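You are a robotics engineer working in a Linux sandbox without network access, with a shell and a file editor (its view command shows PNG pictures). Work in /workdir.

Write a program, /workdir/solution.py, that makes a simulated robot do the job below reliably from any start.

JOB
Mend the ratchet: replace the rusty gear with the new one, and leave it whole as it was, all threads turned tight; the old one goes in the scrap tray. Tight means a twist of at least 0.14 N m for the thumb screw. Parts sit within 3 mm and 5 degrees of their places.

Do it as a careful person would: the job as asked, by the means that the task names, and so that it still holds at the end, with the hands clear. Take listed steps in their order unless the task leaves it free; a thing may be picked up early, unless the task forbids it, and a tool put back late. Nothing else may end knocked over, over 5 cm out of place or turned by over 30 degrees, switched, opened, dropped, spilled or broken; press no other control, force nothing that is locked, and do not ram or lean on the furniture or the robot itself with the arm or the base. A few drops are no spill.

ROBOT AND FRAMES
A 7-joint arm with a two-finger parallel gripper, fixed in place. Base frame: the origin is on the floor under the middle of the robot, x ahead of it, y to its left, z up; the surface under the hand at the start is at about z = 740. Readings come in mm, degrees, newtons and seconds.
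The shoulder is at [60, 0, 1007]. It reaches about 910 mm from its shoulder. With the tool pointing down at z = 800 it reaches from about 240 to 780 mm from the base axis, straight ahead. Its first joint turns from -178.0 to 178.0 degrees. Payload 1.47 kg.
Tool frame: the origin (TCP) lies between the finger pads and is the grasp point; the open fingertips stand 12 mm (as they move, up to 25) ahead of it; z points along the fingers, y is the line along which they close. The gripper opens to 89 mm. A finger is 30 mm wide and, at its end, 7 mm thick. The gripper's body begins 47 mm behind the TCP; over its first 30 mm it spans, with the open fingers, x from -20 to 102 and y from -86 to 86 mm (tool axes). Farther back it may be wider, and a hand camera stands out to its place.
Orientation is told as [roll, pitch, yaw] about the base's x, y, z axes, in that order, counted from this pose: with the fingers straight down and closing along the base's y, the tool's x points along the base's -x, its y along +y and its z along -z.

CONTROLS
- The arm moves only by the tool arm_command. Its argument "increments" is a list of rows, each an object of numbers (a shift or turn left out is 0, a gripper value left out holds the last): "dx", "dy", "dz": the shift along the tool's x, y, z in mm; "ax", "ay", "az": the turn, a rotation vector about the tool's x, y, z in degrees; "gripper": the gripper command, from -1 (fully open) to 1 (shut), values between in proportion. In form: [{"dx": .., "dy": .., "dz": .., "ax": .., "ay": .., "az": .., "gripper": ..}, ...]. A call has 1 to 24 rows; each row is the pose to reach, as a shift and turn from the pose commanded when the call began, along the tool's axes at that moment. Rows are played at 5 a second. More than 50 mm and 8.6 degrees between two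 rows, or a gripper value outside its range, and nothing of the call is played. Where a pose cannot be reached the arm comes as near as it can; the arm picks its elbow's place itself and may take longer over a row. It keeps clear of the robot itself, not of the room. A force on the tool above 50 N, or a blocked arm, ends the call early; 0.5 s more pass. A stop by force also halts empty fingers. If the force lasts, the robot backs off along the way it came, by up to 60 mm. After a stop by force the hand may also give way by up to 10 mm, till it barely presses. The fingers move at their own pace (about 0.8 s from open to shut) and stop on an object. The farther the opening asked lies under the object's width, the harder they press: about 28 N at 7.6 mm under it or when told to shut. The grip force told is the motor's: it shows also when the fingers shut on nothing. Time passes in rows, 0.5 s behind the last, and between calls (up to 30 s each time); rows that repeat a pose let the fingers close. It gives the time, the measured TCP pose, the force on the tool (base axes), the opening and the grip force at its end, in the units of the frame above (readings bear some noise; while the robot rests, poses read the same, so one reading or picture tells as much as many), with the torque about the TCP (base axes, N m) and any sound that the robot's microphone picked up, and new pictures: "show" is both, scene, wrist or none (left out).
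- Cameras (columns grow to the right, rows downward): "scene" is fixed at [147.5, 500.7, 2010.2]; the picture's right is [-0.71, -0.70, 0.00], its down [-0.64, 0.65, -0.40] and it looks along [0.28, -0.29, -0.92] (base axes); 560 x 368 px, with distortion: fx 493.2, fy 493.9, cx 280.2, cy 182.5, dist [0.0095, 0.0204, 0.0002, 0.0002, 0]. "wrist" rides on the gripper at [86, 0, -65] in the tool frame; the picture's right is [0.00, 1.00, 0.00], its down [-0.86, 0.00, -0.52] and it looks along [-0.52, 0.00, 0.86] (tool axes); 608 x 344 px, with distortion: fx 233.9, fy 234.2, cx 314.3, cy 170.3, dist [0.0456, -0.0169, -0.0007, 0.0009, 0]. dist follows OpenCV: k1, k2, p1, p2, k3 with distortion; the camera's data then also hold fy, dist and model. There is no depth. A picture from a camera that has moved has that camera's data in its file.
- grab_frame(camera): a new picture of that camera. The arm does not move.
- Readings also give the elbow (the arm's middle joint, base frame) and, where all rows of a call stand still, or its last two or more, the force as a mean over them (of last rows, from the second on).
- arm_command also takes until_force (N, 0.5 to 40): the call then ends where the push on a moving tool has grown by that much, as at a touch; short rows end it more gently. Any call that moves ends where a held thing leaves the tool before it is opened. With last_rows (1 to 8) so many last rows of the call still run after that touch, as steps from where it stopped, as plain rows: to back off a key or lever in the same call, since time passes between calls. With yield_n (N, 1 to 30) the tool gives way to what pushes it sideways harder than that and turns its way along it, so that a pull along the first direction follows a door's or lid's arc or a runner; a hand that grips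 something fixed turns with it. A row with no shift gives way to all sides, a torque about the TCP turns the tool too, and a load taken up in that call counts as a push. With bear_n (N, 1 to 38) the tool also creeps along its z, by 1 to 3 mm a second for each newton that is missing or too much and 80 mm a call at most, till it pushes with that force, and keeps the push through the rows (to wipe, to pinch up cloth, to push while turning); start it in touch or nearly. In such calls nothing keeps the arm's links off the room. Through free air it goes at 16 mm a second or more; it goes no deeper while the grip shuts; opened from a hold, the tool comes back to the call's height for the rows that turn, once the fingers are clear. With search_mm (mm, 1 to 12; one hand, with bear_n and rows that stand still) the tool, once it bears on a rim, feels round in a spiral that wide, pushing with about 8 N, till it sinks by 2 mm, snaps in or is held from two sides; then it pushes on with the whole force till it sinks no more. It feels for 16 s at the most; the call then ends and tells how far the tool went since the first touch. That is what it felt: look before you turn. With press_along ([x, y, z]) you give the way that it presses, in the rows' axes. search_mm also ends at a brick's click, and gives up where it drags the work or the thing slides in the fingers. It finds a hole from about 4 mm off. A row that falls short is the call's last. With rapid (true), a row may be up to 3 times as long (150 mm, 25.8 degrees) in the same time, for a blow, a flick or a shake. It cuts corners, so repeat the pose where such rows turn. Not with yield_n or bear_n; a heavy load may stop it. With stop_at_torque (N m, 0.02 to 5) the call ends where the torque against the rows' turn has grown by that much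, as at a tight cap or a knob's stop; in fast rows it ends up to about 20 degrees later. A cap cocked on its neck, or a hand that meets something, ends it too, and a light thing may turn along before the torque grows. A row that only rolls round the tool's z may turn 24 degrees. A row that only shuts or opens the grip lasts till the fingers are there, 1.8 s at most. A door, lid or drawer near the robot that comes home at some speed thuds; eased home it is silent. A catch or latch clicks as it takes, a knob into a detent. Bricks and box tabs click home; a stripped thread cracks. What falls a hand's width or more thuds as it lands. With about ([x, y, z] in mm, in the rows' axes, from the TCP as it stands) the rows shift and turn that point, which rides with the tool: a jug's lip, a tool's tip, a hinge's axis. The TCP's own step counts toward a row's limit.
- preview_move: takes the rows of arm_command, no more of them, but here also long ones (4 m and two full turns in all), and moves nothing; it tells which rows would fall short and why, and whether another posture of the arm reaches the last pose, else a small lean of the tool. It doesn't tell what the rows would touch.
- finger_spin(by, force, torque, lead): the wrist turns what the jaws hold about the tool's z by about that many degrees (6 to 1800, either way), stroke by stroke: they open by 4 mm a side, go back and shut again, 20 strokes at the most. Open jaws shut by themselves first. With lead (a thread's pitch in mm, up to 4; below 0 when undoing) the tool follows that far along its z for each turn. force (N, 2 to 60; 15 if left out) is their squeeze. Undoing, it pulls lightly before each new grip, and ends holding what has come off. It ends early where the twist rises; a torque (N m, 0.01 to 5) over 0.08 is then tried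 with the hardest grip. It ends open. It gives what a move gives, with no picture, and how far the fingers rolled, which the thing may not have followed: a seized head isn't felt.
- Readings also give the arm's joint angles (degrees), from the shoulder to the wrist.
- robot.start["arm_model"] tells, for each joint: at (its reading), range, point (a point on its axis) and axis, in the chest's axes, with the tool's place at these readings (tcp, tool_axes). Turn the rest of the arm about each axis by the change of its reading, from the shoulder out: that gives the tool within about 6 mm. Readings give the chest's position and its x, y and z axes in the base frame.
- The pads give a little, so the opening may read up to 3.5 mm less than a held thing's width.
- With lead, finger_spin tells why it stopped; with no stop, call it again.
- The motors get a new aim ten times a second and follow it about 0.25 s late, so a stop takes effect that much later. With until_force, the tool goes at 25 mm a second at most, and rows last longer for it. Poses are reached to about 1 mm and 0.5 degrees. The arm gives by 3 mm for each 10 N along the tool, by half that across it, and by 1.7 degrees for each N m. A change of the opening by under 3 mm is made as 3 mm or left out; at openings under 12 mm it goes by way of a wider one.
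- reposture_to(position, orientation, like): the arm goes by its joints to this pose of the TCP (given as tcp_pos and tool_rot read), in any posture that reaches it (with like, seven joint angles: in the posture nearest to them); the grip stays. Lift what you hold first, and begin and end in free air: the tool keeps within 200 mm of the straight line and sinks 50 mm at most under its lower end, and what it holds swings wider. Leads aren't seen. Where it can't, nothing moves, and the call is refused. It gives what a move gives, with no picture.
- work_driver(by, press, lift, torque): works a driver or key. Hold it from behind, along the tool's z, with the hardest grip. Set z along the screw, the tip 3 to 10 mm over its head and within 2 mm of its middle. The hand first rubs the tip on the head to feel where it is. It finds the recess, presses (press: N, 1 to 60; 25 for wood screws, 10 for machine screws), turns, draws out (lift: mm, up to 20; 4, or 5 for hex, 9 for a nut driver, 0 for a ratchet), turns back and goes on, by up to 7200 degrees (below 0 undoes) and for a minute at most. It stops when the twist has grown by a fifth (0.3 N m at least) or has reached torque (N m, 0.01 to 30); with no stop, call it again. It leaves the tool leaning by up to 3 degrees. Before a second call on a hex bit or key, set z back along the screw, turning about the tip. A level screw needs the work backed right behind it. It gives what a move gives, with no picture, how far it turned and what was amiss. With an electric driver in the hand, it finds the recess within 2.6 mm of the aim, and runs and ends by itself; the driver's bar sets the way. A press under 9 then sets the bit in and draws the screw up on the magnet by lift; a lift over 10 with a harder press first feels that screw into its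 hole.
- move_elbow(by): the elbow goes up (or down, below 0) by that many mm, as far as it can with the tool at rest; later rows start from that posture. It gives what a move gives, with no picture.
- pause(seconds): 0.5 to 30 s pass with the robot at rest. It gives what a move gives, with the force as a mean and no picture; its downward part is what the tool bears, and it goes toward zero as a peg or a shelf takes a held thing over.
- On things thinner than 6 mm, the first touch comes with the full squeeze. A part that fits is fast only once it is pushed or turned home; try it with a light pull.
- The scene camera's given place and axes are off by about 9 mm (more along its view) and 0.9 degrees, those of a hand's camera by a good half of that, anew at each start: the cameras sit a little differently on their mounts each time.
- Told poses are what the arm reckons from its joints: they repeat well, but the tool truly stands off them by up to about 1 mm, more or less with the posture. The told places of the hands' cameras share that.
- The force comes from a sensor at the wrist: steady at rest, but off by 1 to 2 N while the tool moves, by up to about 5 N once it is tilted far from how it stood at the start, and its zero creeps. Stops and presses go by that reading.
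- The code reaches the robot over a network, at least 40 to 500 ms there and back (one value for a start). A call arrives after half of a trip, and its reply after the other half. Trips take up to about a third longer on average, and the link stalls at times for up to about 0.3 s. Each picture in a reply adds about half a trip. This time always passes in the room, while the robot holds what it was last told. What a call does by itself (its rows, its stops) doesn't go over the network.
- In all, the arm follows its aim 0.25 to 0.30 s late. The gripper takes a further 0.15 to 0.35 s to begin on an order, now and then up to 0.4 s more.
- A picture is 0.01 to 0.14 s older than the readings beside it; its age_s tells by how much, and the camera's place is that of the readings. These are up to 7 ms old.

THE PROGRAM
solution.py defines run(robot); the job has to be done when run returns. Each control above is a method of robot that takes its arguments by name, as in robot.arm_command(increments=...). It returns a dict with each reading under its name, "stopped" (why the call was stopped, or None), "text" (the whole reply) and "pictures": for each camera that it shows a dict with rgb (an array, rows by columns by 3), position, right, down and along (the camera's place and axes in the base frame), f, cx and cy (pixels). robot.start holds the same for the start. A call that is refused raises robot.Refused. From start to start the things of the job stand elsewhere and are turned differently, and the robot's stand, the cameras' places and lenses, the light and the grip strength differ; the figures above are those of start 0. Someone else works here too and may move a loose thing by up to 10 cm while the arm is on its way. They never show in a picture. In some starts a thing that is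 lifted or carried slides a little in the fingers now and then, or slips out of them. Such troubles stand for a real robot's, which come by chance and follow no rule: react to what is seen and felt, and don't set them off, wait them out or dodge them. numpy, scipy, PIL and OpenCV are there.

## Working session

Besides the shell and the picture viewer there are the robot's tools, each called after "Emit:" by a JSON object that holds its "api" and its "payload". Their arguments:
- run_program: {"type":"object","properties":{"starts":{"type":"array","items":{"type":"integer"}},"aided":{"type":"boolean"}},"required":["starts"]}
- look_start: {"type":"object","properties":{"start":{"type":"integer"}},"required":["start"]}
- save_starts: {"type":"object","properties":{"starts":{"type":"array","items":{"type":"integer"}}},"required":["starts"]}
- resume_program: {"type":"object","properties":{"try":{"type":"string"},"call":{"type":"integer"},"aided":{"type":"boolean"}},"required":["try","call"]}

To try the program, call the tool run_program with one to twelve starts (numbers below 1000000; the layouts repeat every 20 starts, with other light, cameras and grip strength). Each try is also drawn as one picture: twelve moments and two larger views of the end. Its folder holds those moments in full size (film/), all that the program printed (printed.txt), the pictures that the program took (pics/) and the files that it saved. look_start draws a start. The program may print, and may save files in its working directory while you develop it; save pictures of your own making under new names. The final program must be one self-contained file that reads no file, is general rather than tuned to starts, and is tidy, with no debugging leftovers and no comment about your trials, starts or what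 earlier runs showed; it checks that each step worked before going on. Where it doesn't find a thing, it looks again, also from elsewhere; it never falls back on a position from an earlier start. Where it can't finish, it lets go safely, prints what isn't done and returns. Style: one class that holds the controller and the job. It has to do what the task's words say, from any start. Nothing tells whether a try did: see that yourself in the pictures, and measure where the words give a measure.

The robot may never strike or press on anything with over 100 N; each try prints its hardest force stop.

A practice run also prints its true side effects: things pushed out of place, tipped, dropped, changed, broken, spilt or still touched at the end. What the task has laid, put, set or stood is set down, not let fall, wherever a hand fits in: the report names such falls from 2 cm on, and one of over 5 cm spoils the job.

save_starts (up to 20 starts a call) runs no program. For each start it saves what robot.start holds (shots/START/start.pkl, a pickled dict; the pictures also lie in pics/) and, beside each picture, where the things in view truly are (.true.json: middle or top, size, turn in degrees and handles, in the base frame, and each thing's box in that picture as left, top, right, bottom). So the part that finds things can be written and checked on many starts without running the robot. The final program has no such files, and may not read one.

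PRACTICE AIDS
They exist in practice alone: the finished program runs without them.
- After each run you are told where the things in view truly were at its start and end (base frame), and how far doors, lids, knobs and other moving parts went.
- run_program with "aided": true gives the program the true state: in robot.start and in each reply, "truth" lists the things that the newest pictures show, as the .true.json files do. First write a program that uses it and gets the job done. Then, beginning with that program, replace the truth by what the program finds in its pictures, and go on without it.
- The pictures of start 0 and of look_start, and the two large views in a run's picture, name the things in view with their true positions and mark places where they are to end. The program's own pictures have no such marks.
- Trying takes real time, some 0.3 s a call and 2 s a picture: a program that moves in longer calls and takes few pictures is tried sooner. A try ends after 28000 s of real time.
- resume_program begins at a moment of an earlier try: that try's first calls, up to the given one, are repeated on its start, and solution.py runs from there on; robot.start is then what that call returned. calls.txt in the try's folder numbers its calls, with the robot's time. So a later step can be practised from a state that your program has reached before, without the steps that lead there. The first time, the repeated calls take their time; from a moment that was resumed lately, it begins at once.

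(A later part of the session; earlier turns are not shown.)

View /workdir/v/scene1.png

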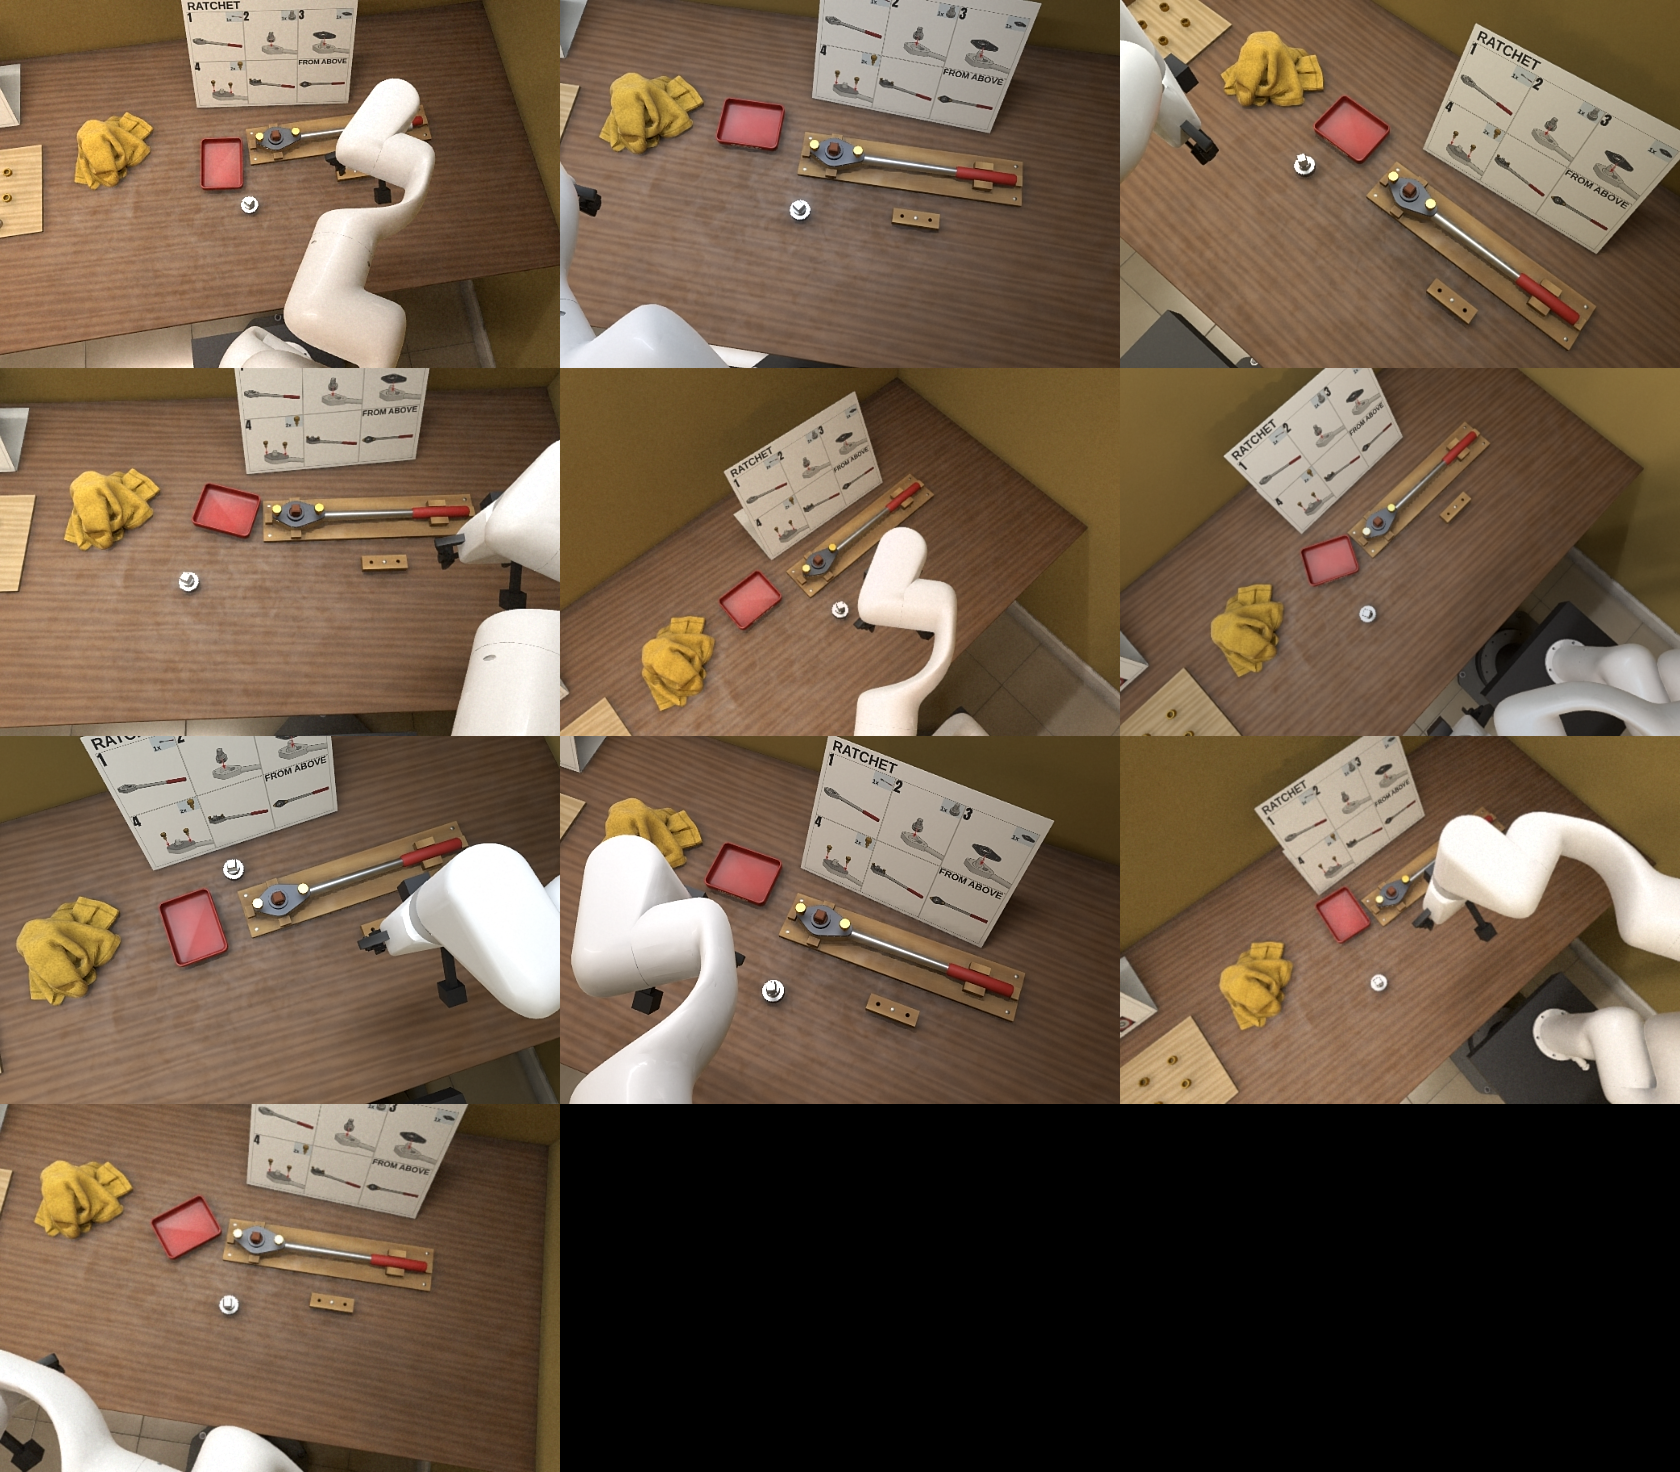

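```bash
cd /workdir; cat > lib.py <<'EOF'
import numpy as np, cv2, pickle
from scipy.spatial.transform import Rotation as Rot
R0=np.diag([-1.,1.,-1.])
def rot_of(rpy): return Rot.from_euler('xyz',rpy,degrees=True).as_matrix()@R0
def down(yaw,pitch=0,roll=0): return rot_of([roll,pitch,yaw])
class Arm:
    def __init__(s,robot):
        s.r=robot; s.last=robot.start; s.sync(); s.shots=[]
    def sync(s):
        s.p=np.array(s.last['tcp_pos'],float); s.R=rot_of(s.last['tool_rot'])
    def rows(s,p,R,step=40,turn=8,grip=None):
        d=s.R.T@(np.array(p,float)-s.p); a=Rot.from_matrix(s.R.T@R).as_rotvec(degrees=True)
        n=max(1,int(np.ceil(max(np.linalg.norm(d)/step,np.linalg.norm(a)/turn))))
        return d,a,n
    def move(s,p,R=None,step=40,turn=8,grip=None,show=None,hold=0,**kw):
        R=s.R if R is None else R
        while True:
            d,a,n=s.rows(p,R,step,turn)
            m=min(n,24-hold)
            rows=[]
            for i in range(1,m+1):
                f=i/n
                row=dict(zip(('dx','dy','dz','ax','ay','az'),map(float,np.r_[d*f,a*f])))
                if grip is not None: row['gripper']=grip
                rows.append(row)
            f=m/n
            if m==n: rows+= [rows[-1]]*hold
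            k=dict(kw)
            if show and m==n: k['show']=show
            s.last=s.r.arm_command(increments=rows,**k)
            s.p=s.p+s.R@(d*f); s.R=s.R@Rot.from_rotvec(a*f,degrees=True).as_matrix()
            if s.last['stopped']:
                print('STOP',s.last['stopped']); s.sync(); return s.last
            if m==n: return s.last
    def grip(s,g,n=1,**kw):
        s.last=s.r.arm_command(increments=[{'gripper':g}]*n,**kw); return s.last
    def shot(s,name,cam='wrist'):
        r=s.r.grab_frame(camera=cam)
        d=dict(r['pictures'][cam]); d['name']=name; d['tcp']=s.last['tcp_pos']; d['rot']=s.last['tool_rot']; d['w']=s.last['gripper_width']; d['truth']=r.get('truth')
        s.shots.append(d); return d
    def save(s): pickle.dump(s.shots,open('shots.pkl','wb'))
    def say(s,t=''):
        l=s.last
        print(t,'t',l['time_s'],'p',l['tcp_pos'],'r',l['tool_rot'],'F',l['wrist_force'],'T',l['wrist_torque'],'w',l['gripper_width'],l['gripper_force'],'j',l['joint angles'],'stop',l['stopped'])
EOF
cat > e1.py <<'EOF'
def run(robot):
    a=Arm(robot)
    print(robot.start.keys()); print(robot.start['truth'])
    a.move([630,190,950],down(0)); a.say(); print(a.last['text']); print(a.last.keys()); a.shot('a')
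    print(robot.grab_frame(camera='wrist').keys())
    a.move([630,190,850],down(0)); a.say(); a.shot('b')
    a.move([660,190,835],down(0)); a.say(); a.shot('c')
    a.move([630,190,850],down(80)); a.say(); a.shot('d')
    a.move([630,190,850],down(0)); a.say()
    a.move([524,116,830],down(0)); a.say(); a.shot('gear')
    a.move([524,-10,800],down(0)); a.say(); a.shot('holder')
    a.move([600,100,900],down(0,-30)); a.say(); a.shot('board')
    a.move([680,150,900],down(0,-35)); a.say(); a.shot('board')
    a.move([680,30,900],down(0,-35)); a.say(); a.shot('board')
    a.move([600,190,900],down(0,-35))
    a.move([600,190,815],down(0,-40)); a.say(); a.shot('side')
    a.move([500,116,900],down(0,-40));
    a.move([490,116,790],down(0,-40)); a.say(); a.shot('gear side')
    a.move([490,116,900],down(0,0));
    for g in (0,0.5,1):
        a.grip(g); a.say(); a.shot('g')
    a.save()
EOF
cat lib.py e1.py > solution.py
```

```text
(no output)
```

Emit:
{"api": "run_program", "payload": {"starts": [0], "aided": true}}

```text
start 0: the program ran to its end; ended at 35 s after 33 calls; force stops 0; side effects: none; picture: runs/002_start0/film.png
truly, at the start (base frame, mm): new gear middle [524.0, 116.0, 767.0], turned 5.0 degrees; cover plate middle [630.0, 183.0, 785.0], turned -90.0 degrees; thumb screw middle [630.0, 232.0, 791.0], turned -90.0 degrees; thumb screw middle [630.0, 138.0, 791.0], turned -90.0 degrees; rusty gear middle [630.0, 190.0, 786.0], turned -90.0 degrees; scrap tray top [462.0, 342.0, 744.0], turned 152.0 degrees; scrap tray middle [462.0, 342.0, 752.0], turned 152.0 degrees; ratchet body middle [630.0, 17.0, 765.0], turned -90.0 degrees
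truly, at the end (base frame, mm): new gear middle [524.0, 116.0, 767.0], turned 5.0 degrees; cover plate middle [630.0, 182.0, 785.0], turned -90.0 degrees; thumb screw middle [630.0, 232.0, 791.0], turned -67.0 degrees; thumb screw middle [630.0, 138.0, 791.0], turned -90.0 degrees; rusty gear middle [630.0, 190.0, 786.0], turned -90.0 degrees; scrap tray top [462.0, 342.0, 744.0], turned 152.0 degrees; scrap tray middle [462.0, 342.0, 752.0], turned 152.0 degrees; ratchet body middle [630.0, 16.0, 765.0], turned -90.0 degrees; ratchet leaflet middle [826.0, 39.0, 873.0], turned -92.0 degrees
gles', 'elbow', "joints allow a turn about the tool's z of", 'chest position', 'chest axes', 'truth', 'pictures'])
dict_keys(['stopped', 'text', 'taken', 'truth', 'pictures'])
 t 4.3 p [630.2, 189.2, 850.0] r [0.0, 0.0, -0.1] F [0.2, 0.2, -0.1] T [-0.03, 0.02, 0.0] w 88.8 0.0 j [42.6, 35.6, -30.3, 92.3, 20.4, 57.6, -174.0] stop None
 t 5.5 p [659.8, 190.0, 835.5] r [-0.1, 0.0, 0.0] F [0.1, 0.1, 0.2] T [0.0, -0.01, 0.0] w 88.8 0.0 j [38.4, 42.2, -28.3, 83.6, 21.6, 59.7, -174.6] stop None
 t 8.2 p [639.5, 189.0, 844.5] r [-0.2, -0.3, 50.5] F [-0.2, -0.2, -0.1] T [0.02, -0.04, 0.0] w 88.8 0.0 j [-30.5, 88.9, 101.3, 85.3, -90.0, 101.1, -175.5] stop None
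 t 11.4 p [639.2, 190.6, 844.0] r [-0.1, -0.4, -29.7] F [-0.1, -0.3, -0.3] T [0.04, -0.02, 0.0] w 88.8 0.1 j [-30.1, 88.7, 101.1, 85.2, -90.0, 101.2, -95.1] stop None
 t 12.9 p [509.9, 178.7, 823.7] r [0.1, -0.5, -29.6] F [0.0, -0.1, 0.1] T [0.02, 0.01, -0.01] w 88.8 0.1 j [-47.5, 93.3, 101.1, 117.8, -88.2, 101.4, -80.2] stop None
 t 14.9 p [448.2, 68.7, 793.6] r [0.0, -0.3, -29.6] F [-0.3, 0.0, -0.4] T [0.01, -0.04, 0.0] w 88.8 0.0 j [-73.3, 98.3, 98.0, 137.3, -90.2, 101.5, -87.1] stop None
 t 17.1 p [568.3, 127.2, 894.6] r [-0.1, -30.0, -29.8] F [-0.9, -0.2, -0.4] T [0.0, -0.15, 0.06] w 88.8 0.1 j [-51.1, 82.2, 103.5, 125.5, -105.3, 103.5, -79.3] stop None
 t 18.7 p [662.8, 131.4, 893.8] r [0.1, -35.2, -29.9] F [-0.9, -0.4, -0.4] T [0.03, -0.16, 0.08] w 88.8 0.1 j [-42.1, 81.3, 97.7, 109.4, -114.4, 98.1, -85.7] stop None
 t 20.5 p [603.1, 26.7, 894.6] r [0.4, -35.4, -29.9] F [-0.7, -0.2, -0.2] T [0.0, -0.1, 0.05] w 88.8 0.0 j [-65.8, 83.5, 101.6, 128.9, -113.2, 95.9, -89.4] stop None
 t 24.0 p [612.4, 205.2, 808.5] r [-0.1, -40.2, -29.5] F [-1.0, 0.1, 0.1] T [-0.02, -0.11, 0.05] w 88.8 0.1 j [-33.2, 82.5, 86.9, 115.6, -121.9, 98.9, -69.6] stop None
 t 27.1 p [480.6, 196.0, 783.7] r [-0.1, -40.3, -29.5] F [-0.9, 0.2, -0.3] T [-0.03, -0.13, 0.05] w 88.8 0.0 j [-39.2, 81.3, 86.7, 138.6, -118.4, 106.4, -53.8] stop None
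 t 30.9 p [480.0, 195.6, 894.1] r [0.2, -0.1, -29.6] F [-0.3, 0.2, -0.1] T [-0.04, -0.05, -0.01] w 44.4 0.0 j [-44.5, 90.4, 110.2, 118.3, -80.6, 107.7, -75.3] stop None
 t 32.7 p [480.0, 195.7, 894.1] r [0.2, -0.1, -29.6] F [-0.3, 0.2, -0.2] T [-0.03, -0.05, 0.0] w 22.3 0.1 j [-44.5, 90.4, 110.2, 118.3, -80.6, 107.7, -75.3] stop None
 t 34.3 p [480.0, 195.7, 894.1] r [0.2, -0.1, -29.6] F [-0.3, 0.2, -0.1] T [-0.03, -0.04, 0.0] w 0.0 22.5 j [-44.5, 90.4, 110.2, 118.3, -80.6, 107.7, -75.3] stop None
```

```bash
cd /workdir; ls runs/002_start0 runs/002_start0/pics; head -c 3500 runs/002_start0/printed.txt; head -20 runs/002_start0/calls.txt | cut -c1-300
```

```text
runs/002_start0:
calls.txt
film
film.png
pics
printed.txt
shots.pkl
solution.py

runs/002_start0/pics:
000_scene.json
000_scene.png
000_wrist.json
000_wrist.png
002_wrist.json
002_wrist.png
003_wrist.json
003_wrist.png
005_wrist.json
005_wrist.png
008_wrist.json
008_wrist.png
010_wrist.json
010_wrist.png
014_wrist.json
014_wrist.png
016_wrist.json
016_wrist.png
019_wrist.json
019_wrist.png
021_wrist.json
021_wrist.png
023_wrist.json
023_wrist.png
027_wrist.json
027_wrist.png
030_wrist.json
030_wrist.png
034_wrist.json
034_wrist.png
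036_wrist.json
036_wrist.png
038_wrist.json
038_wrist.png
dict_keys(['stopped', 'text', 'time_s', 'tcp_pos', 'tool_rot', 'wrist_force', 'wrist_torque', 'gripper_width', 'gripper_force', 'joint angles', 'elbow', 'chest position', 'chest axes', 'truth', 'pictures', 'arm_model'])
[{'name': 'new gear', 'centre': [524.0, 116.0, 767.0], 'size': [44.0, 44.0, 55.0], 'yaw': 5.0, 'tilt': 0, 'foot_top_z': [740.0, 795.0]}, {'name': 'cover plate', 'centre': [630.0, 183.0, 785.0], 'size': [121.0, 66.0, 15.0], 'yaw': -90.0, 'tilt': 0, 'foot_top_z': [778.0, 793.0]}, {'name': 'thumb screw', 'centre': [630.0, 232.0, 791.0], 'size': [21.0, 21.0, 40.0], 'yaw': -90.0, 'tilt': 0, 'foot_top_z': [771.0, 811.0]}, {'name': 'thumb screw', 'centre': [630.0, 138.0, 791.0], 'size': [21.0, 21.0, 40.0], 'yaw': -90.0, 'tilt': 0, 'foot_top_z': [771.0, 811.0]}, {'name': 'rusty gear', 'centre': [630.0, 190.0, 786.0], 'size': [44.0, 44.0, 55.0], 'yaw': -90.0, 'tilt': 0, 'foot_top_z': [759.0, 814.0]}, {'name': 'scrap tray', 'top': [462.0, 342.0, 744.0], 'size': [134.0, 104.0], 'yaw': 152.0}, {'name': 'scrap tray', 'centre': [462.0, 342.0, 752.0], 'size': [140.0, 110.0, 25.0], 'yaw': 152.0, 'tilt': 0, 'foot_top_z': [740.0, 765.0]}, {'name': 'ratchet body', 'centre': [630.0, 17.0, 765.0], 'size': [453.0, 66.0, 26.0], 'yaw': -90.0, 'tilt': 0, 'foot_top_z': [752.0, 778.0]}]
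 t 2.4 p [629.6, 189.3, 948.7] r [-0.1, 0.1, -0.1] F [0.1, 0.1, -0.9] T [-0.02, 0.0, 0.0] w 88.8 0.1 j [44.6, 30.5, -34.8, 84.1, 17.8, 71.1, -172.2] stop None
time_s: 2.4
tcp_pos: [629.6, 189.3, 948.7]
tool_rot: [-0.1, 0.1, -0.1]
wrist_force: [0.1, 0.1, -0.9]
wrist_torque: [-0.02, 0.0, 0.0]
gripper_width: 88.8
gripper_force: 0.1
joint angles: [44.6, 30.5, -34.8, 84.1, 17.8, 71.1, -172.2]
elbow: [212.9, 108.9, 1237.9]
joints allow a turn about the tool's z of: [360.0, -10.0]
chest position: [0.2, 0.0, 1007.0]
chest axes: [[1.0, 0.0, 0.0], [0.0, 1.0, 0.0], [0.0, 0.0, 1.0]]
dict_keys(['stopped', 'text', 'time_s', 'tcp_pos', 'tool_rot', 'wrist_force', 'wrist_torque', 'gripper_width', 'gripper_force', 'joint angles', 'elbow', "joints allow a turn about the tool's z of", 'chest position', 'chest axes', 'truth', 'pictures'])
dict_keys(['stopped', 'text', 'taken', 'truth', 'pictures'])
 t 4.3 p [630.2, 189.2, 850.0] r [0.0, 0.0, -0.1] F [0.2, 0.2, -0.1] T [-0.03, 0.02, 0.0] w 88.8 0.0 j [42.6, 35.6, -30.3, 92.3, 20.4, 57.6, -174.0] stop None
 t 5.5 p [659.8, 190.0, 835.5] r [-0.1, 0.0, 0.0] F [0.1, 0.1, 0.2] T [0.0, -0.01, 0.0] w 88.8 0.0 j [38.4, 42.2, -28.3, 83.6, 21.6, 59.7, -174.6] stop None
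 t 8.2 p [639.5, 189.0, 844.5] r [-0.2, -0.3, 50.5] F [-0.2, -0.2, -0.1] T [0.02, -0.04, 0.0] w 88.8 0.0 j [-30.5, 88.9, 101.3, 85.3, -90.0, 101.1, -175.5] stop None
 t 11.4 p [639.2, 190.6, 844.0] r [-0.1, -0.4, -29.7] F [-0.1, -0.3, -0.3] T [0.04, -0.02, 0.0] w 88.8 0.1 j [-30.1, 88.7, 101.1, 85.2, -90.0, 101.2, -95.1] stop None
 t 12.9 p [509.9, 178.7, 823.7] r [0.1, -0.5, -29.6] F [0.0, -0.1, 0.1] T [0.02, 0.01, -0.01] w 88.8 0.1 j [-47.5, 93.3, 101.1, 117.8, -88.2, 101.4, -80.2] stop None
 t 14.9 p [448.2, 68.7, 793.6] r [0.0, -0.3, -29.6] F [-0.3, 0.0, -0.4] T [0.01, -0.04, 0.0] w 88.8 0.0 j [-73.3, 98.3, 98.0, 137.3, -90.2, 101.5, -87.1] stop None
 t 17.1 p [568.3, 127.2, 894.6] r [-0.1, -30.0, -29.8] F [-0.9, -0.2, -0.4] T [0.0, -0.15, 0.06] w 88.8 0.1 j [-51.1, 82.2, 103.5, 125.5, -105.3, 103.5, -79.3] stop None
 t 18.7 p [662.8, 131.4, 893.8] r [0.1, -35.2, -29.9] F [-0.9, -0.4, -0.4] T [0.03, -0.16, 0.08] w 88.8 0.1 j [-42.1, 81.3, 97.7, 109.4, -114.4, 98.1, -85.7] stop 1 2.4 s arm_command
2 2.6 s grab_frame
3 2.9 s grab_frame
4 4.3 s arm_command
5 4.5 s grab_frame
6 5.5 s arm_command
7 5.7 s grab_frame
8 8.2 s arm_command
9 8.4 s grab_frame
10 11.4 s arm_command
11 12.9 s arm_command
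12 13.1 s grab_frame
13 14.9 s arm_command
14 15.1 s grab_frame
15 17.1 s arm_command
16 17.2 s grab_frame
17 18.7 s arm_command
18 18.8 s grab_frame
19 20.5 s arm_command
20 20.6 s grab_frame
```

View /workdir/runs/002_start0/film.png

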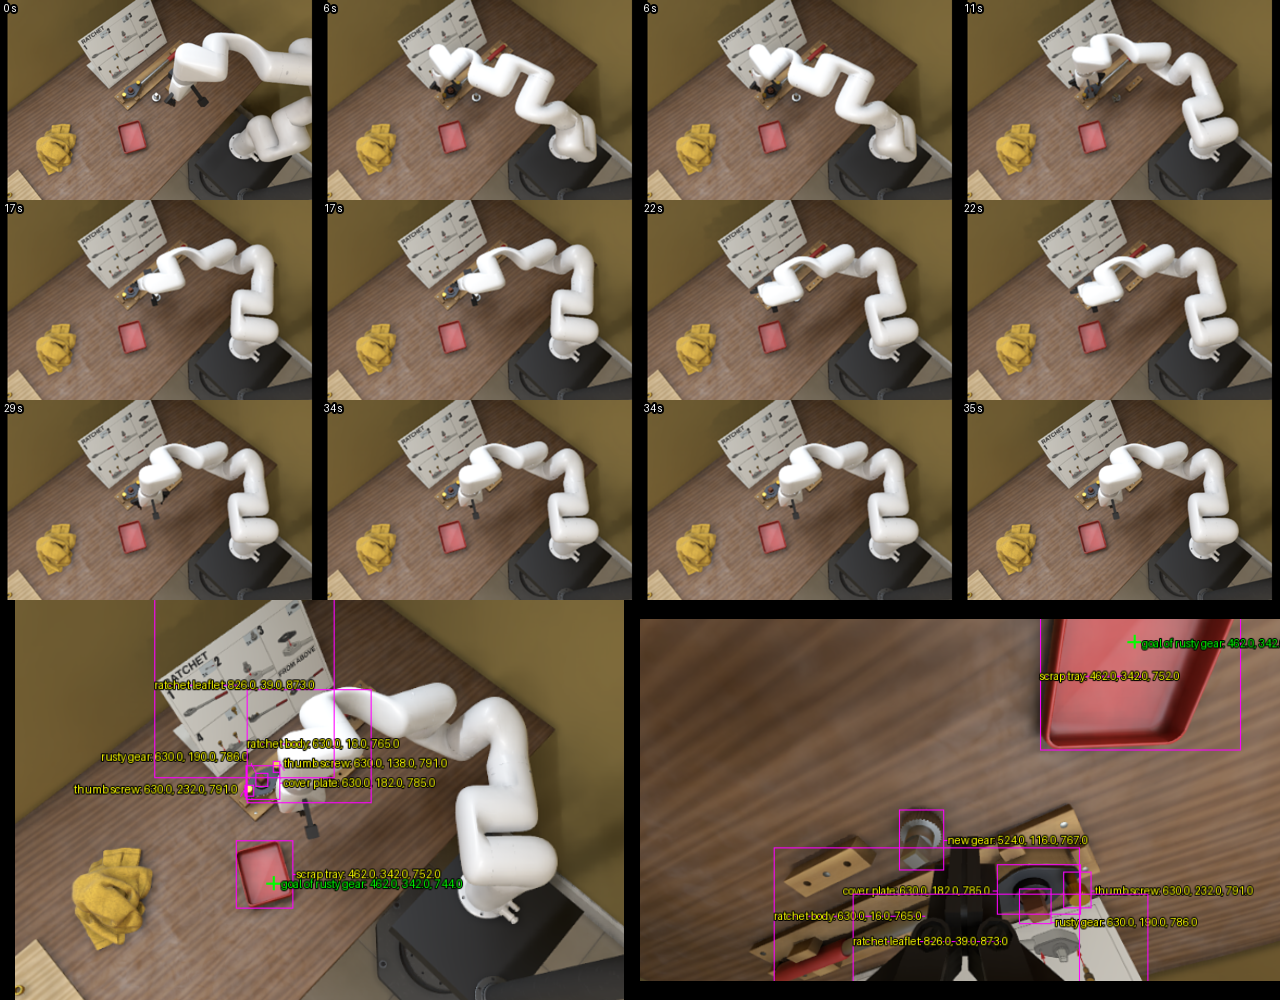

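```bash
cd /workdir; cat > mont.py <<'EOF'
import sys,pickle,cv2,numpy as np
def mont(ims,cols,out,sc=1):
    ims=[cv2.resize(i,None,fx=sc,fy=sc,interpolation=cv2.INTER_CUBIC) if sc!=1 else i for i in ims]
    h=max(i.shape[0] for i in ims); w=max(i.shape[1] for i in ims)
    rows=(len(ims)+cols-1)//cols
    M=np.zeros((rows*h,cols*w,3),np.uint8)
    for k,i in enumerate(ims): M[k//cols*h:k//cols*h+i.shape[0],k%cols*w:k%cols*w+i.shape[1]]=i
    cv2.imwrite(out,M[...,::-1])
if __name__=='__main__':
    S=pickle.load(open(sys.argv[1]+'/shots.pkl','rb'))
    idx=[int(i) for i in sys.argv[2].split(',')] if sys.argv[2]!='all' else range(len(S))
    ims=[]
    for i in idx:
        im=np.ascontiguousarray(S[i]['rgb']).copy(); cv2.putText(im,f"{i} {S[i]['name']}",(4,12),0,0.4,(255,255,0),1); ims.append(im)
    mont(ims,int(sys.argv[3]),'v/m.png',float(sys.argv[4]))
EOF
python3 mont.py runs/002_start0 1,2,4,5,9,10 2 1.6
```

```text
(no output)
```

View /workdir/v/m.png

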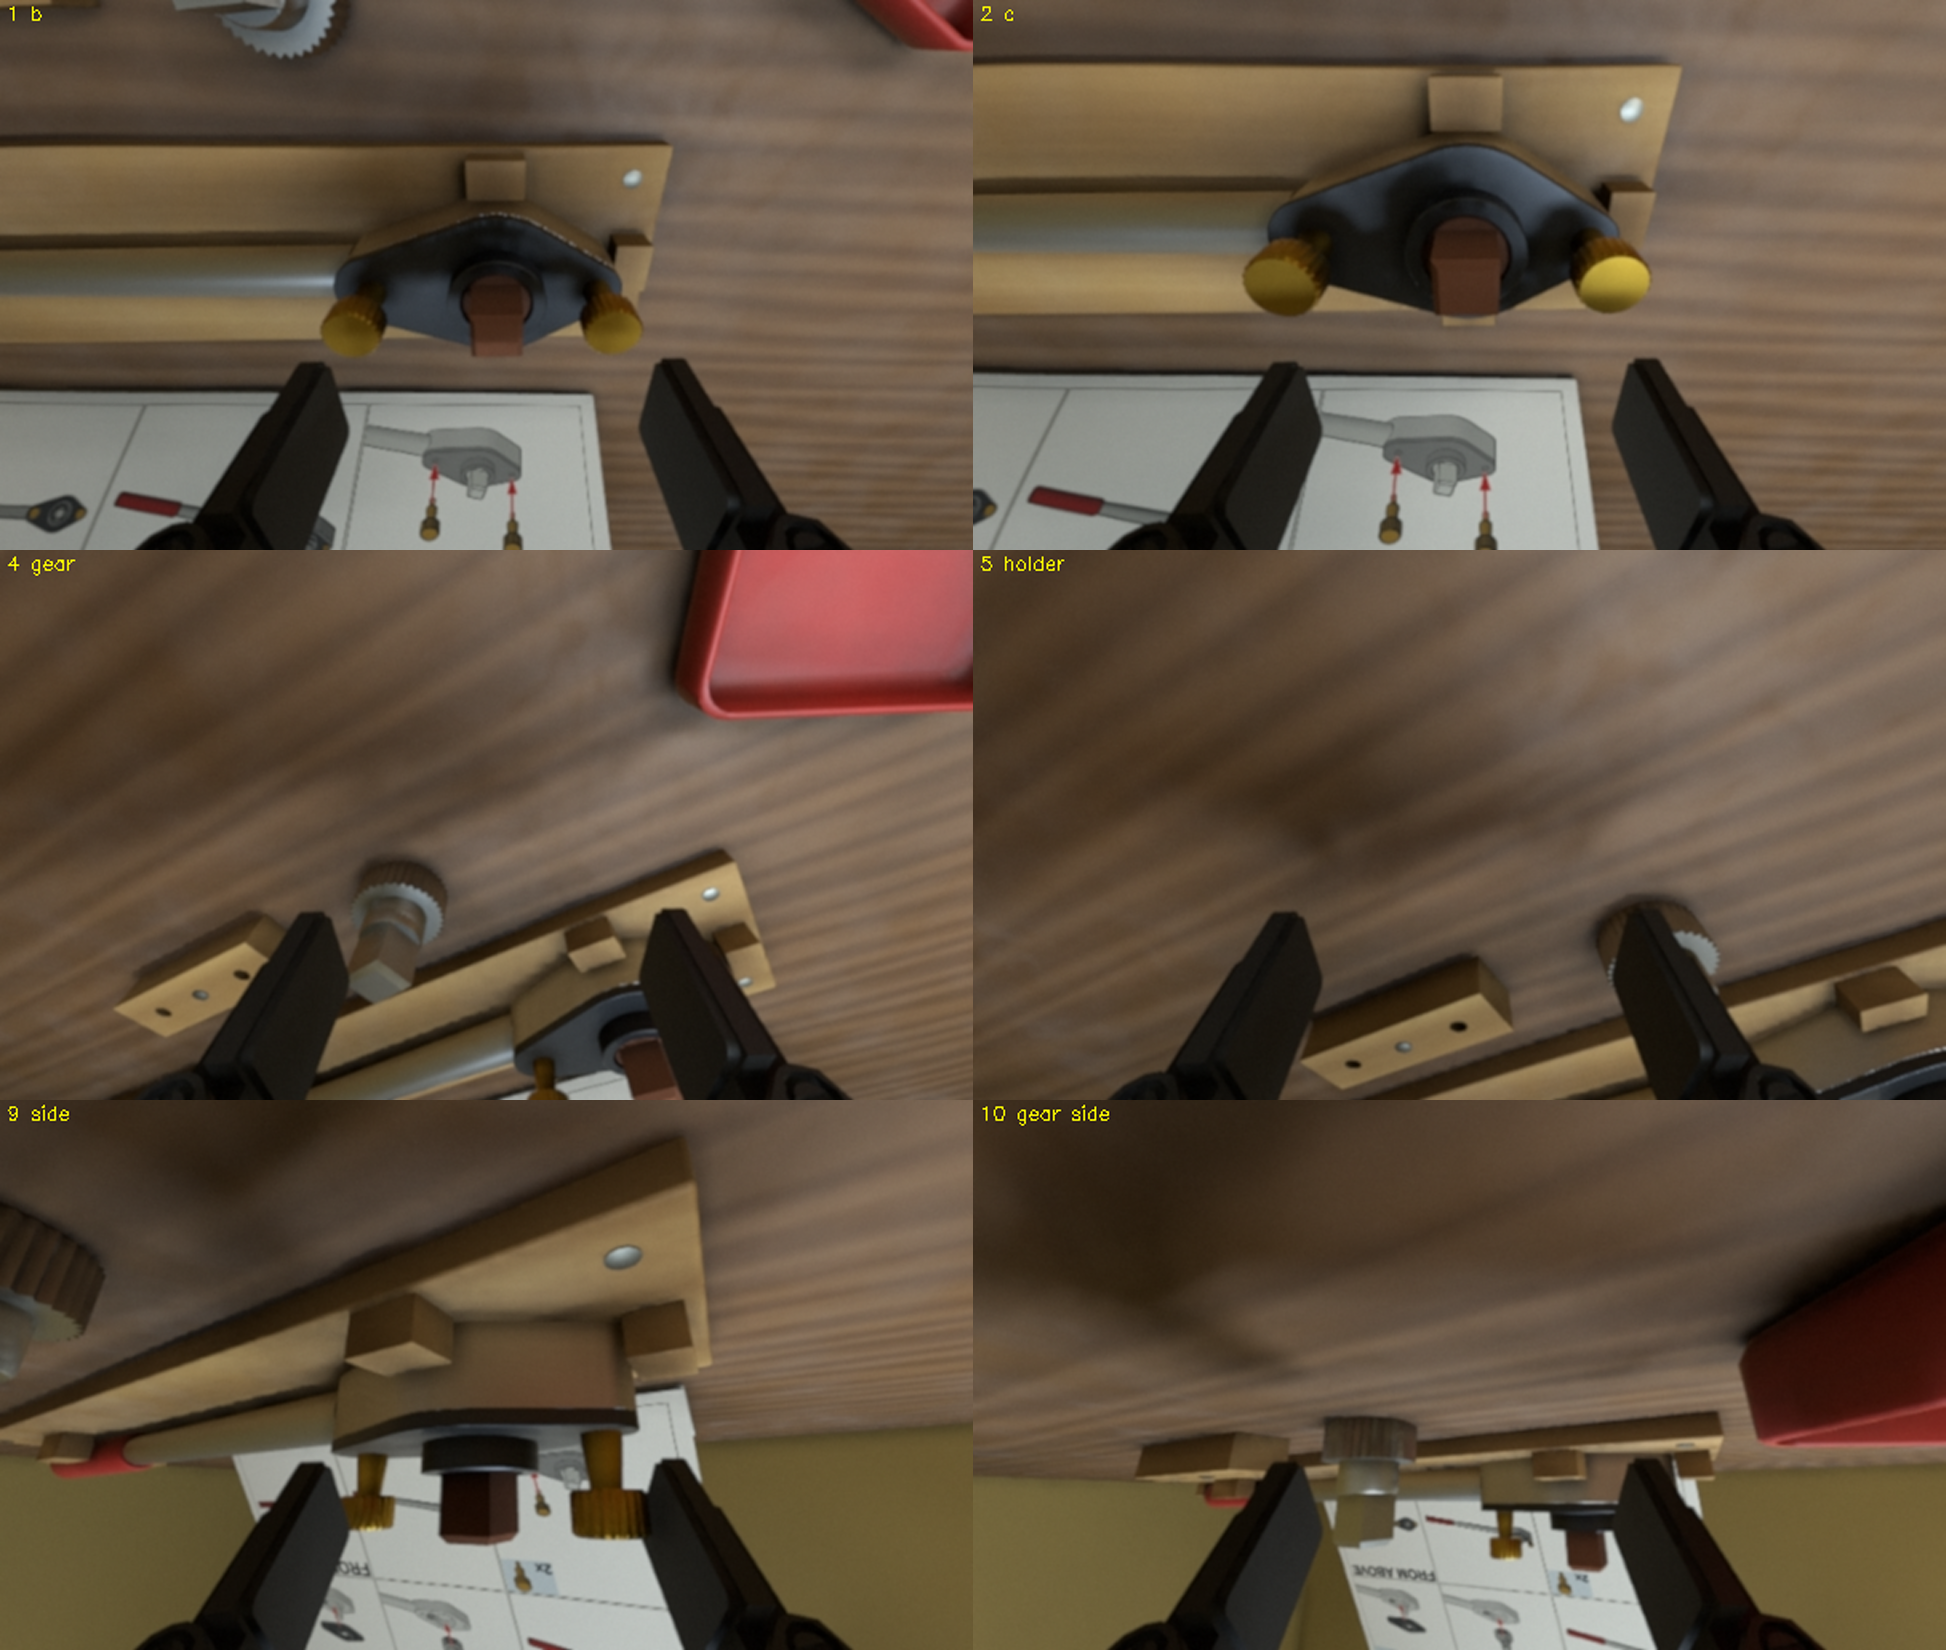

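```bash
cd /workdir; python3 -c "
import pickle,cv2,numpy as np
from mont import mont
S=pickle.load(open('runs/002_start0/shots.pkl','rb'))
mont([np.ascontiguousarray(S[i]['rgb'][::-1,::-1]) for i in (7,8)],1,'v/m.png',2.2)
"
```

```text
(no output)
```

View /workdir/v/m.png

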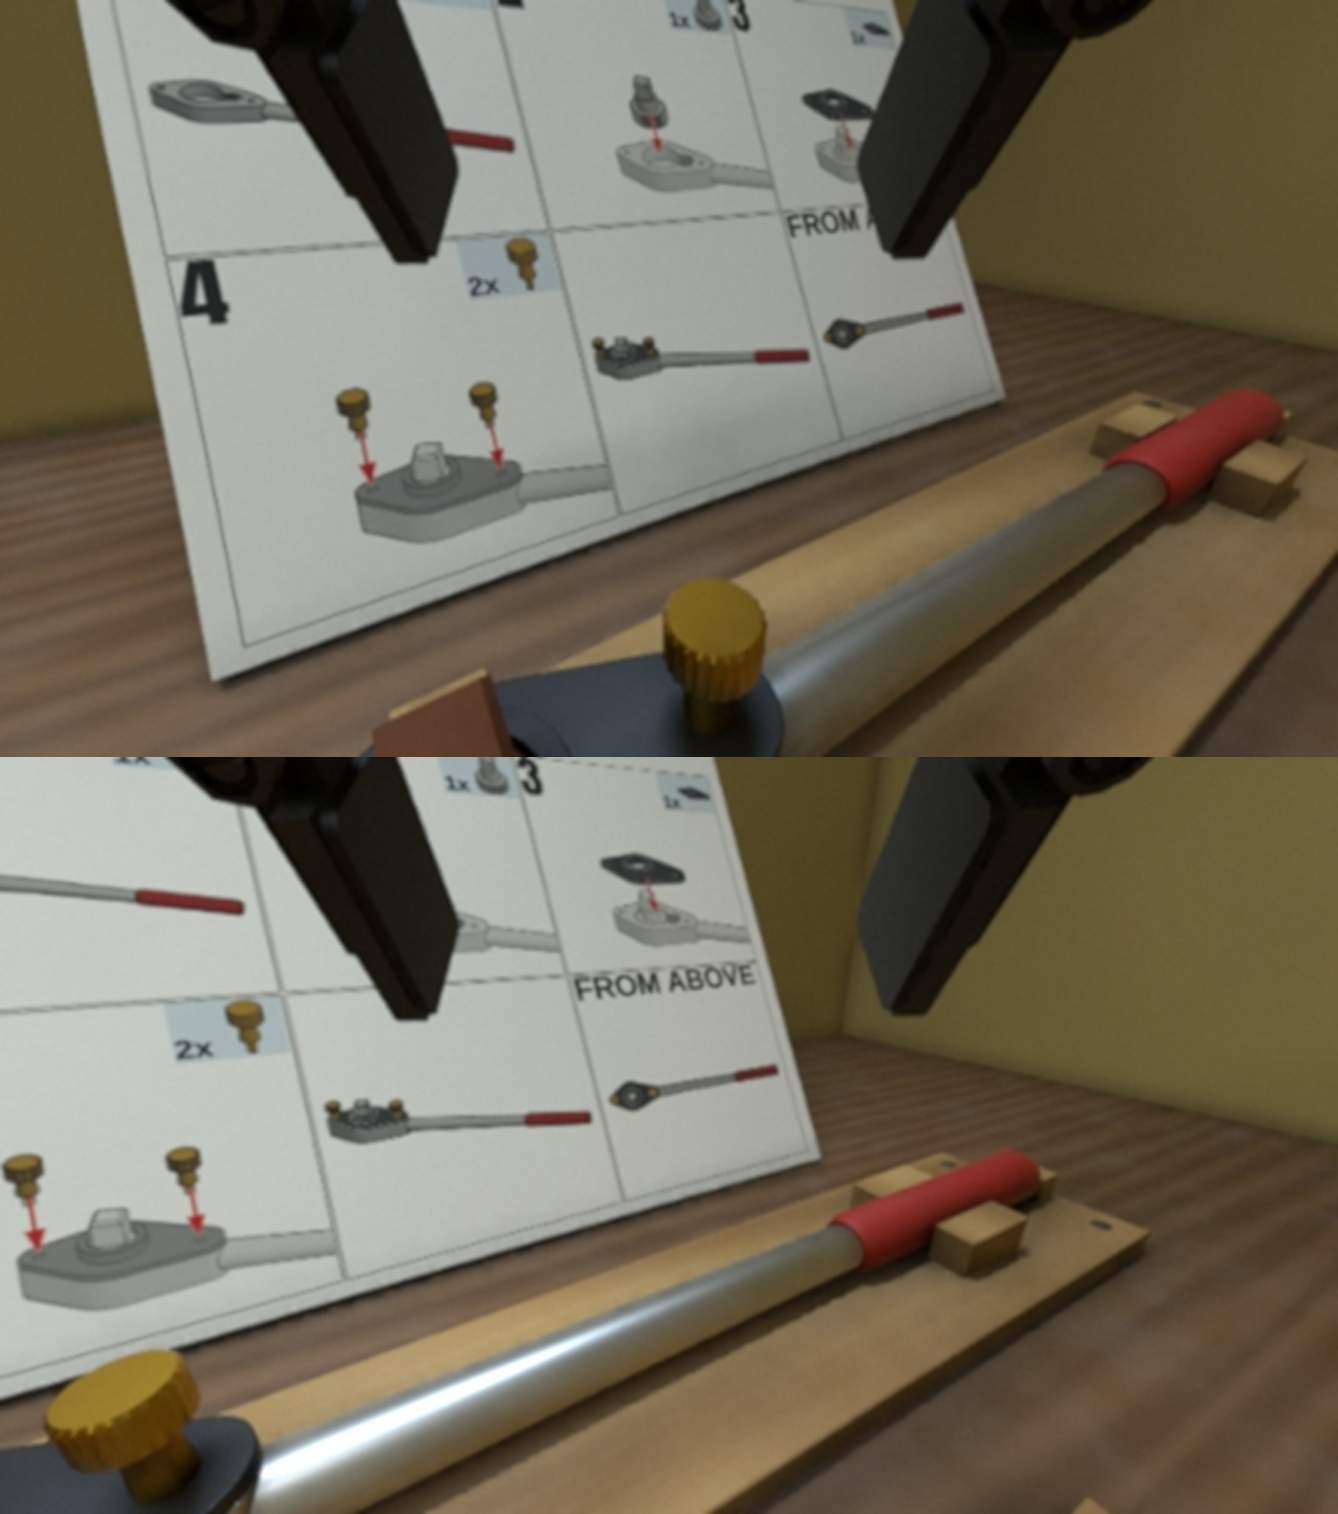

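```bash
cd /workdir; cat >> lib.py <<'EOF'
def gcmd(w): return float(np.clip(1-2*w/88.8,-1,1))
def tr(r,name):
    return [(t['centre'],t['yaw'],t['tilt']) for t in r.get('truth',[]) if t['name']==name and 'centre' in t]
EOF
cat > e2.py <<'EOF'
def run(robot):
    a=Arm(robot)
    a.move([450,50,1000],down(0)); a.say()
    a.last=robot.reposture_to(position=[450,0,950],orientation=[0,0,90],like=[0,10,0,100,0,80,90]); a.sync(); a.say('repost'); print(a.last['text'])
    for w in (88.8,60,40,29,21,0):
        a.move([430,0,790],down(90),grip=gcmd(w),hold=3); a.say('w')
        a.move([430,0,740],down(90),step=3,until_force=3); a.say('touch')
    a.move([430,0,880],down(90),grip=gcmd(34))
    a.move([630,138,880],down(90)); a.say()
    a.last=robot.pause(seconds=0.5); a.say()
    a.last=robot.pause(seconds=0.5); a.say()
    for i in range(3):
        a.move(a.p+[0.3,0,0]); a.say('nudge')
    a.move([630,138,880],down(90)); a.say(); a.shot('above')
    a.move([630,138,823],down(90),step=10,until_force=8); a.say(); a.shot('at')
    a.last=robot.finger_spin(by=-360,force=15,lead=-1.0); print(a.last['text']); a.sync(); a.shot('spun'); print(tr(a.last,'thumb screw'))
    a.save()
EOF
cat lib.py e2.py > solution.py
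```

```text
(no output)
```

Emit:
{"api": "run_program", "payload": {"starts": [0], "aided": true}}

```text
start 0: the program ran to its end; ended at 74 s after 27 calls; force stops 0; side effects: none; picture: runs/003_start0/film.png
truly, at the start (base frame, mm): new gear middle [524.0, 116.0, 767.0], turned 5.0 degrees; cover plate middle [630.0, 183.0, 785.0], turned -90.0 degrees; thumb screw middle [630.0, 232.0, 791.0], turned -90.0 degrees; thumb screw middle [630.0, 138.0, 791.0], turned -90.0 degrees; rusty gear middle [630.0, 190.0, 786.0], turned -90.0 degrees; scrap tray top [462.0, 342.0, 744.0], turned 152.0 degrees; scrap tray middle [462.0, 342.0, 752.0], turned 152.0 degrees; ratchet body middle [630.0, 17.0, 765.0], turned -90.0 degrees
truly, at the end (base frame, mm): new gear middle [524.0, 116.0, 767.0], turned 5.0 degrees; cover plate middle [630.0, 183.0, 785.0], turned -90.0 degrees; thumb screw middle [630.0, 232.0, 791.0], turned -90.0 degrees; thumb screw middle [630.0, 138.0, 792.0], turned -90.0 degrees; rusty gear middle [630.0, 190.0, 786.0], turned -90.0 degrees; scrap tray top [462.0, 342.0, 744.0], turned 152.0 degrees; ratchet body middle [630.0, 17.0, 765.0], turned -90.0 degrees; ratchet leaflet middle [826.0, 39.0, 873.0], turned -92.0 degrees; scrap tray middle [462.0, 342.0, 752.0], turned 152.0 degrees
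 by as much as was asked; the commanded pose now lies on the row's line, as far along as the tool got
w t 32.7 p [429.3, -0.7, 790.0] r [0.0, 0.0, 90.0] F [-0.5, 0.0, -0.3] T [0.01, -0.08, -0.01] w 0.0 22.6 j [-4.5, 1.4, 4.3, 149.6, -0.2, 29.0, 90.1] stop None
STOP stopped in row 11: the force on the tool changed by as much as was asked; the commanded pose now lies on the row's line, as far along as the tool got
touch t 35.6 p [429.8, -0.4, 764.4] r [0.0, 0.0, 90.0] F [-0.5, 0.2, 0.6] T [-0.03, -0.05, 0.0] w 0.0 23.2 j [-4.3, 6.2, 4.1, 149.8, -1.1, 24.0, 90.7] stop stopped in row 11: the force on the tool changed by as much as was asked; the commanded pose now lies on the row's line, as far along as the tool got
 t 39.1 p [630.1, 138.7, 879.7] r [0.1, 0.1, 90.0] F [0.1, 0.0, 0.2] T [0.01, -0.01, 0.0] w 34.1 0.1 j [5.9, 27.4, 9.4, 95.1, -5.2, 58.1, 107.0] stop None
 t 40.2 p [629.6, 138.3, 879.6] r [0.0, 0.0, 90.0] F [-0.1, 0.0, 0.0] T [0.0, -0.02, 0.0] w 34.1 0.1 j [5.8, 27.3, 9.4, 95.4, -5.1, 57.8, 106.9] stop None
 t 41.4 p [629.6, 138.3, 879.5] r [0.0, 0.0, 90.0] F [-0.1, 0.0, -0.1] T [0.0, -0.03, -0.01] w 34.1 0.0 j [5.8, 27.3, 9.4, 95.4, -5.1, 57.8, 106.9] stop None
nudge t 42.4 p [629.6, 138.3, 879.5] r [0.0, 0.0, 90.0] F [-0.2, 0.0, 0.0] T [-0.01, -0.03, -0.01] w 34.1 0.1 j [5.8, 27.3, 9.4, 95.4, -5.1, 57.8, 106.9] stop None
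nudge t 43.3 p [629.6, 138.3, 879.6] r [0.0, 0.0, 90.0] F [-0.1, 0.0, -0.1] T [0.0, -0.02, -0.01] w 34.1 0.1 j [5.8, 27.3, 9.4, 95.4, -5.1, 57.8, 106.9] stop None
nudge t 44.2 p [631.2, 138.0, 879.4] r [0.0, 0.0, 90.0] F [-0.3, -0.2, -0.1] T [0.03, -0.04, -0.01] w 34.1 0.1 j [5.8, 27.5, 9.4, 94.9, -5.1, 58.0, 106.9] stop None
 t 45.2 p [629.8, 138.3, 879.6] r [0.0, 0.0, 90.0] F [0.1, -0.1, -0.2] T [0.02, 0.01, 0.0] w 34.1 0.0 j [5.8, 27.3, 9.4, 95.4, -5.1, 57.8, 106.9] stop None
 t 48.5 p [629.9, 138.0, 822.2] r [0.1, 0.0, 90.0] F [-0.2, 0.1, 0.0] T [-0.01, -0.03, 0.0] w 34.1 0.0 j [6.4, 31.9, 8.5, 98.2, -5.8, 50.4, 107.4] stop None
time_s: 73.4
tcp_pos: [629.8, 137.3, 823.8]
tool_rot: [0.3, -0.3, -90.0]
wrist_force: [-0.2, -0.2, -0.3]
mean force: [-0.08, -0.18, -0.27]
wrist_torque: [0.03, -0.03, 0.0]
gripper_width: 31.7
gripper_force: 0.0
joint angles: [-14.1, 36.1, 33.3, 97.8, -24.3, 53.3, -61.1]
elbow: [269.1, -22.8, 1218.0]
chest position: [0.1, 0.0, 1007.0]
chest axes: [[1.0, 0.0, 0.0], [0.0, 1.0, 0.0], [0.0, 0.0, 1.0]]
fingers rolled: -360.0
strokes: 3
[([630.0, 232.0, 791.0], -90.0, 0), ([630.0, 138.0, 792.0], -90.0, 0)]
```

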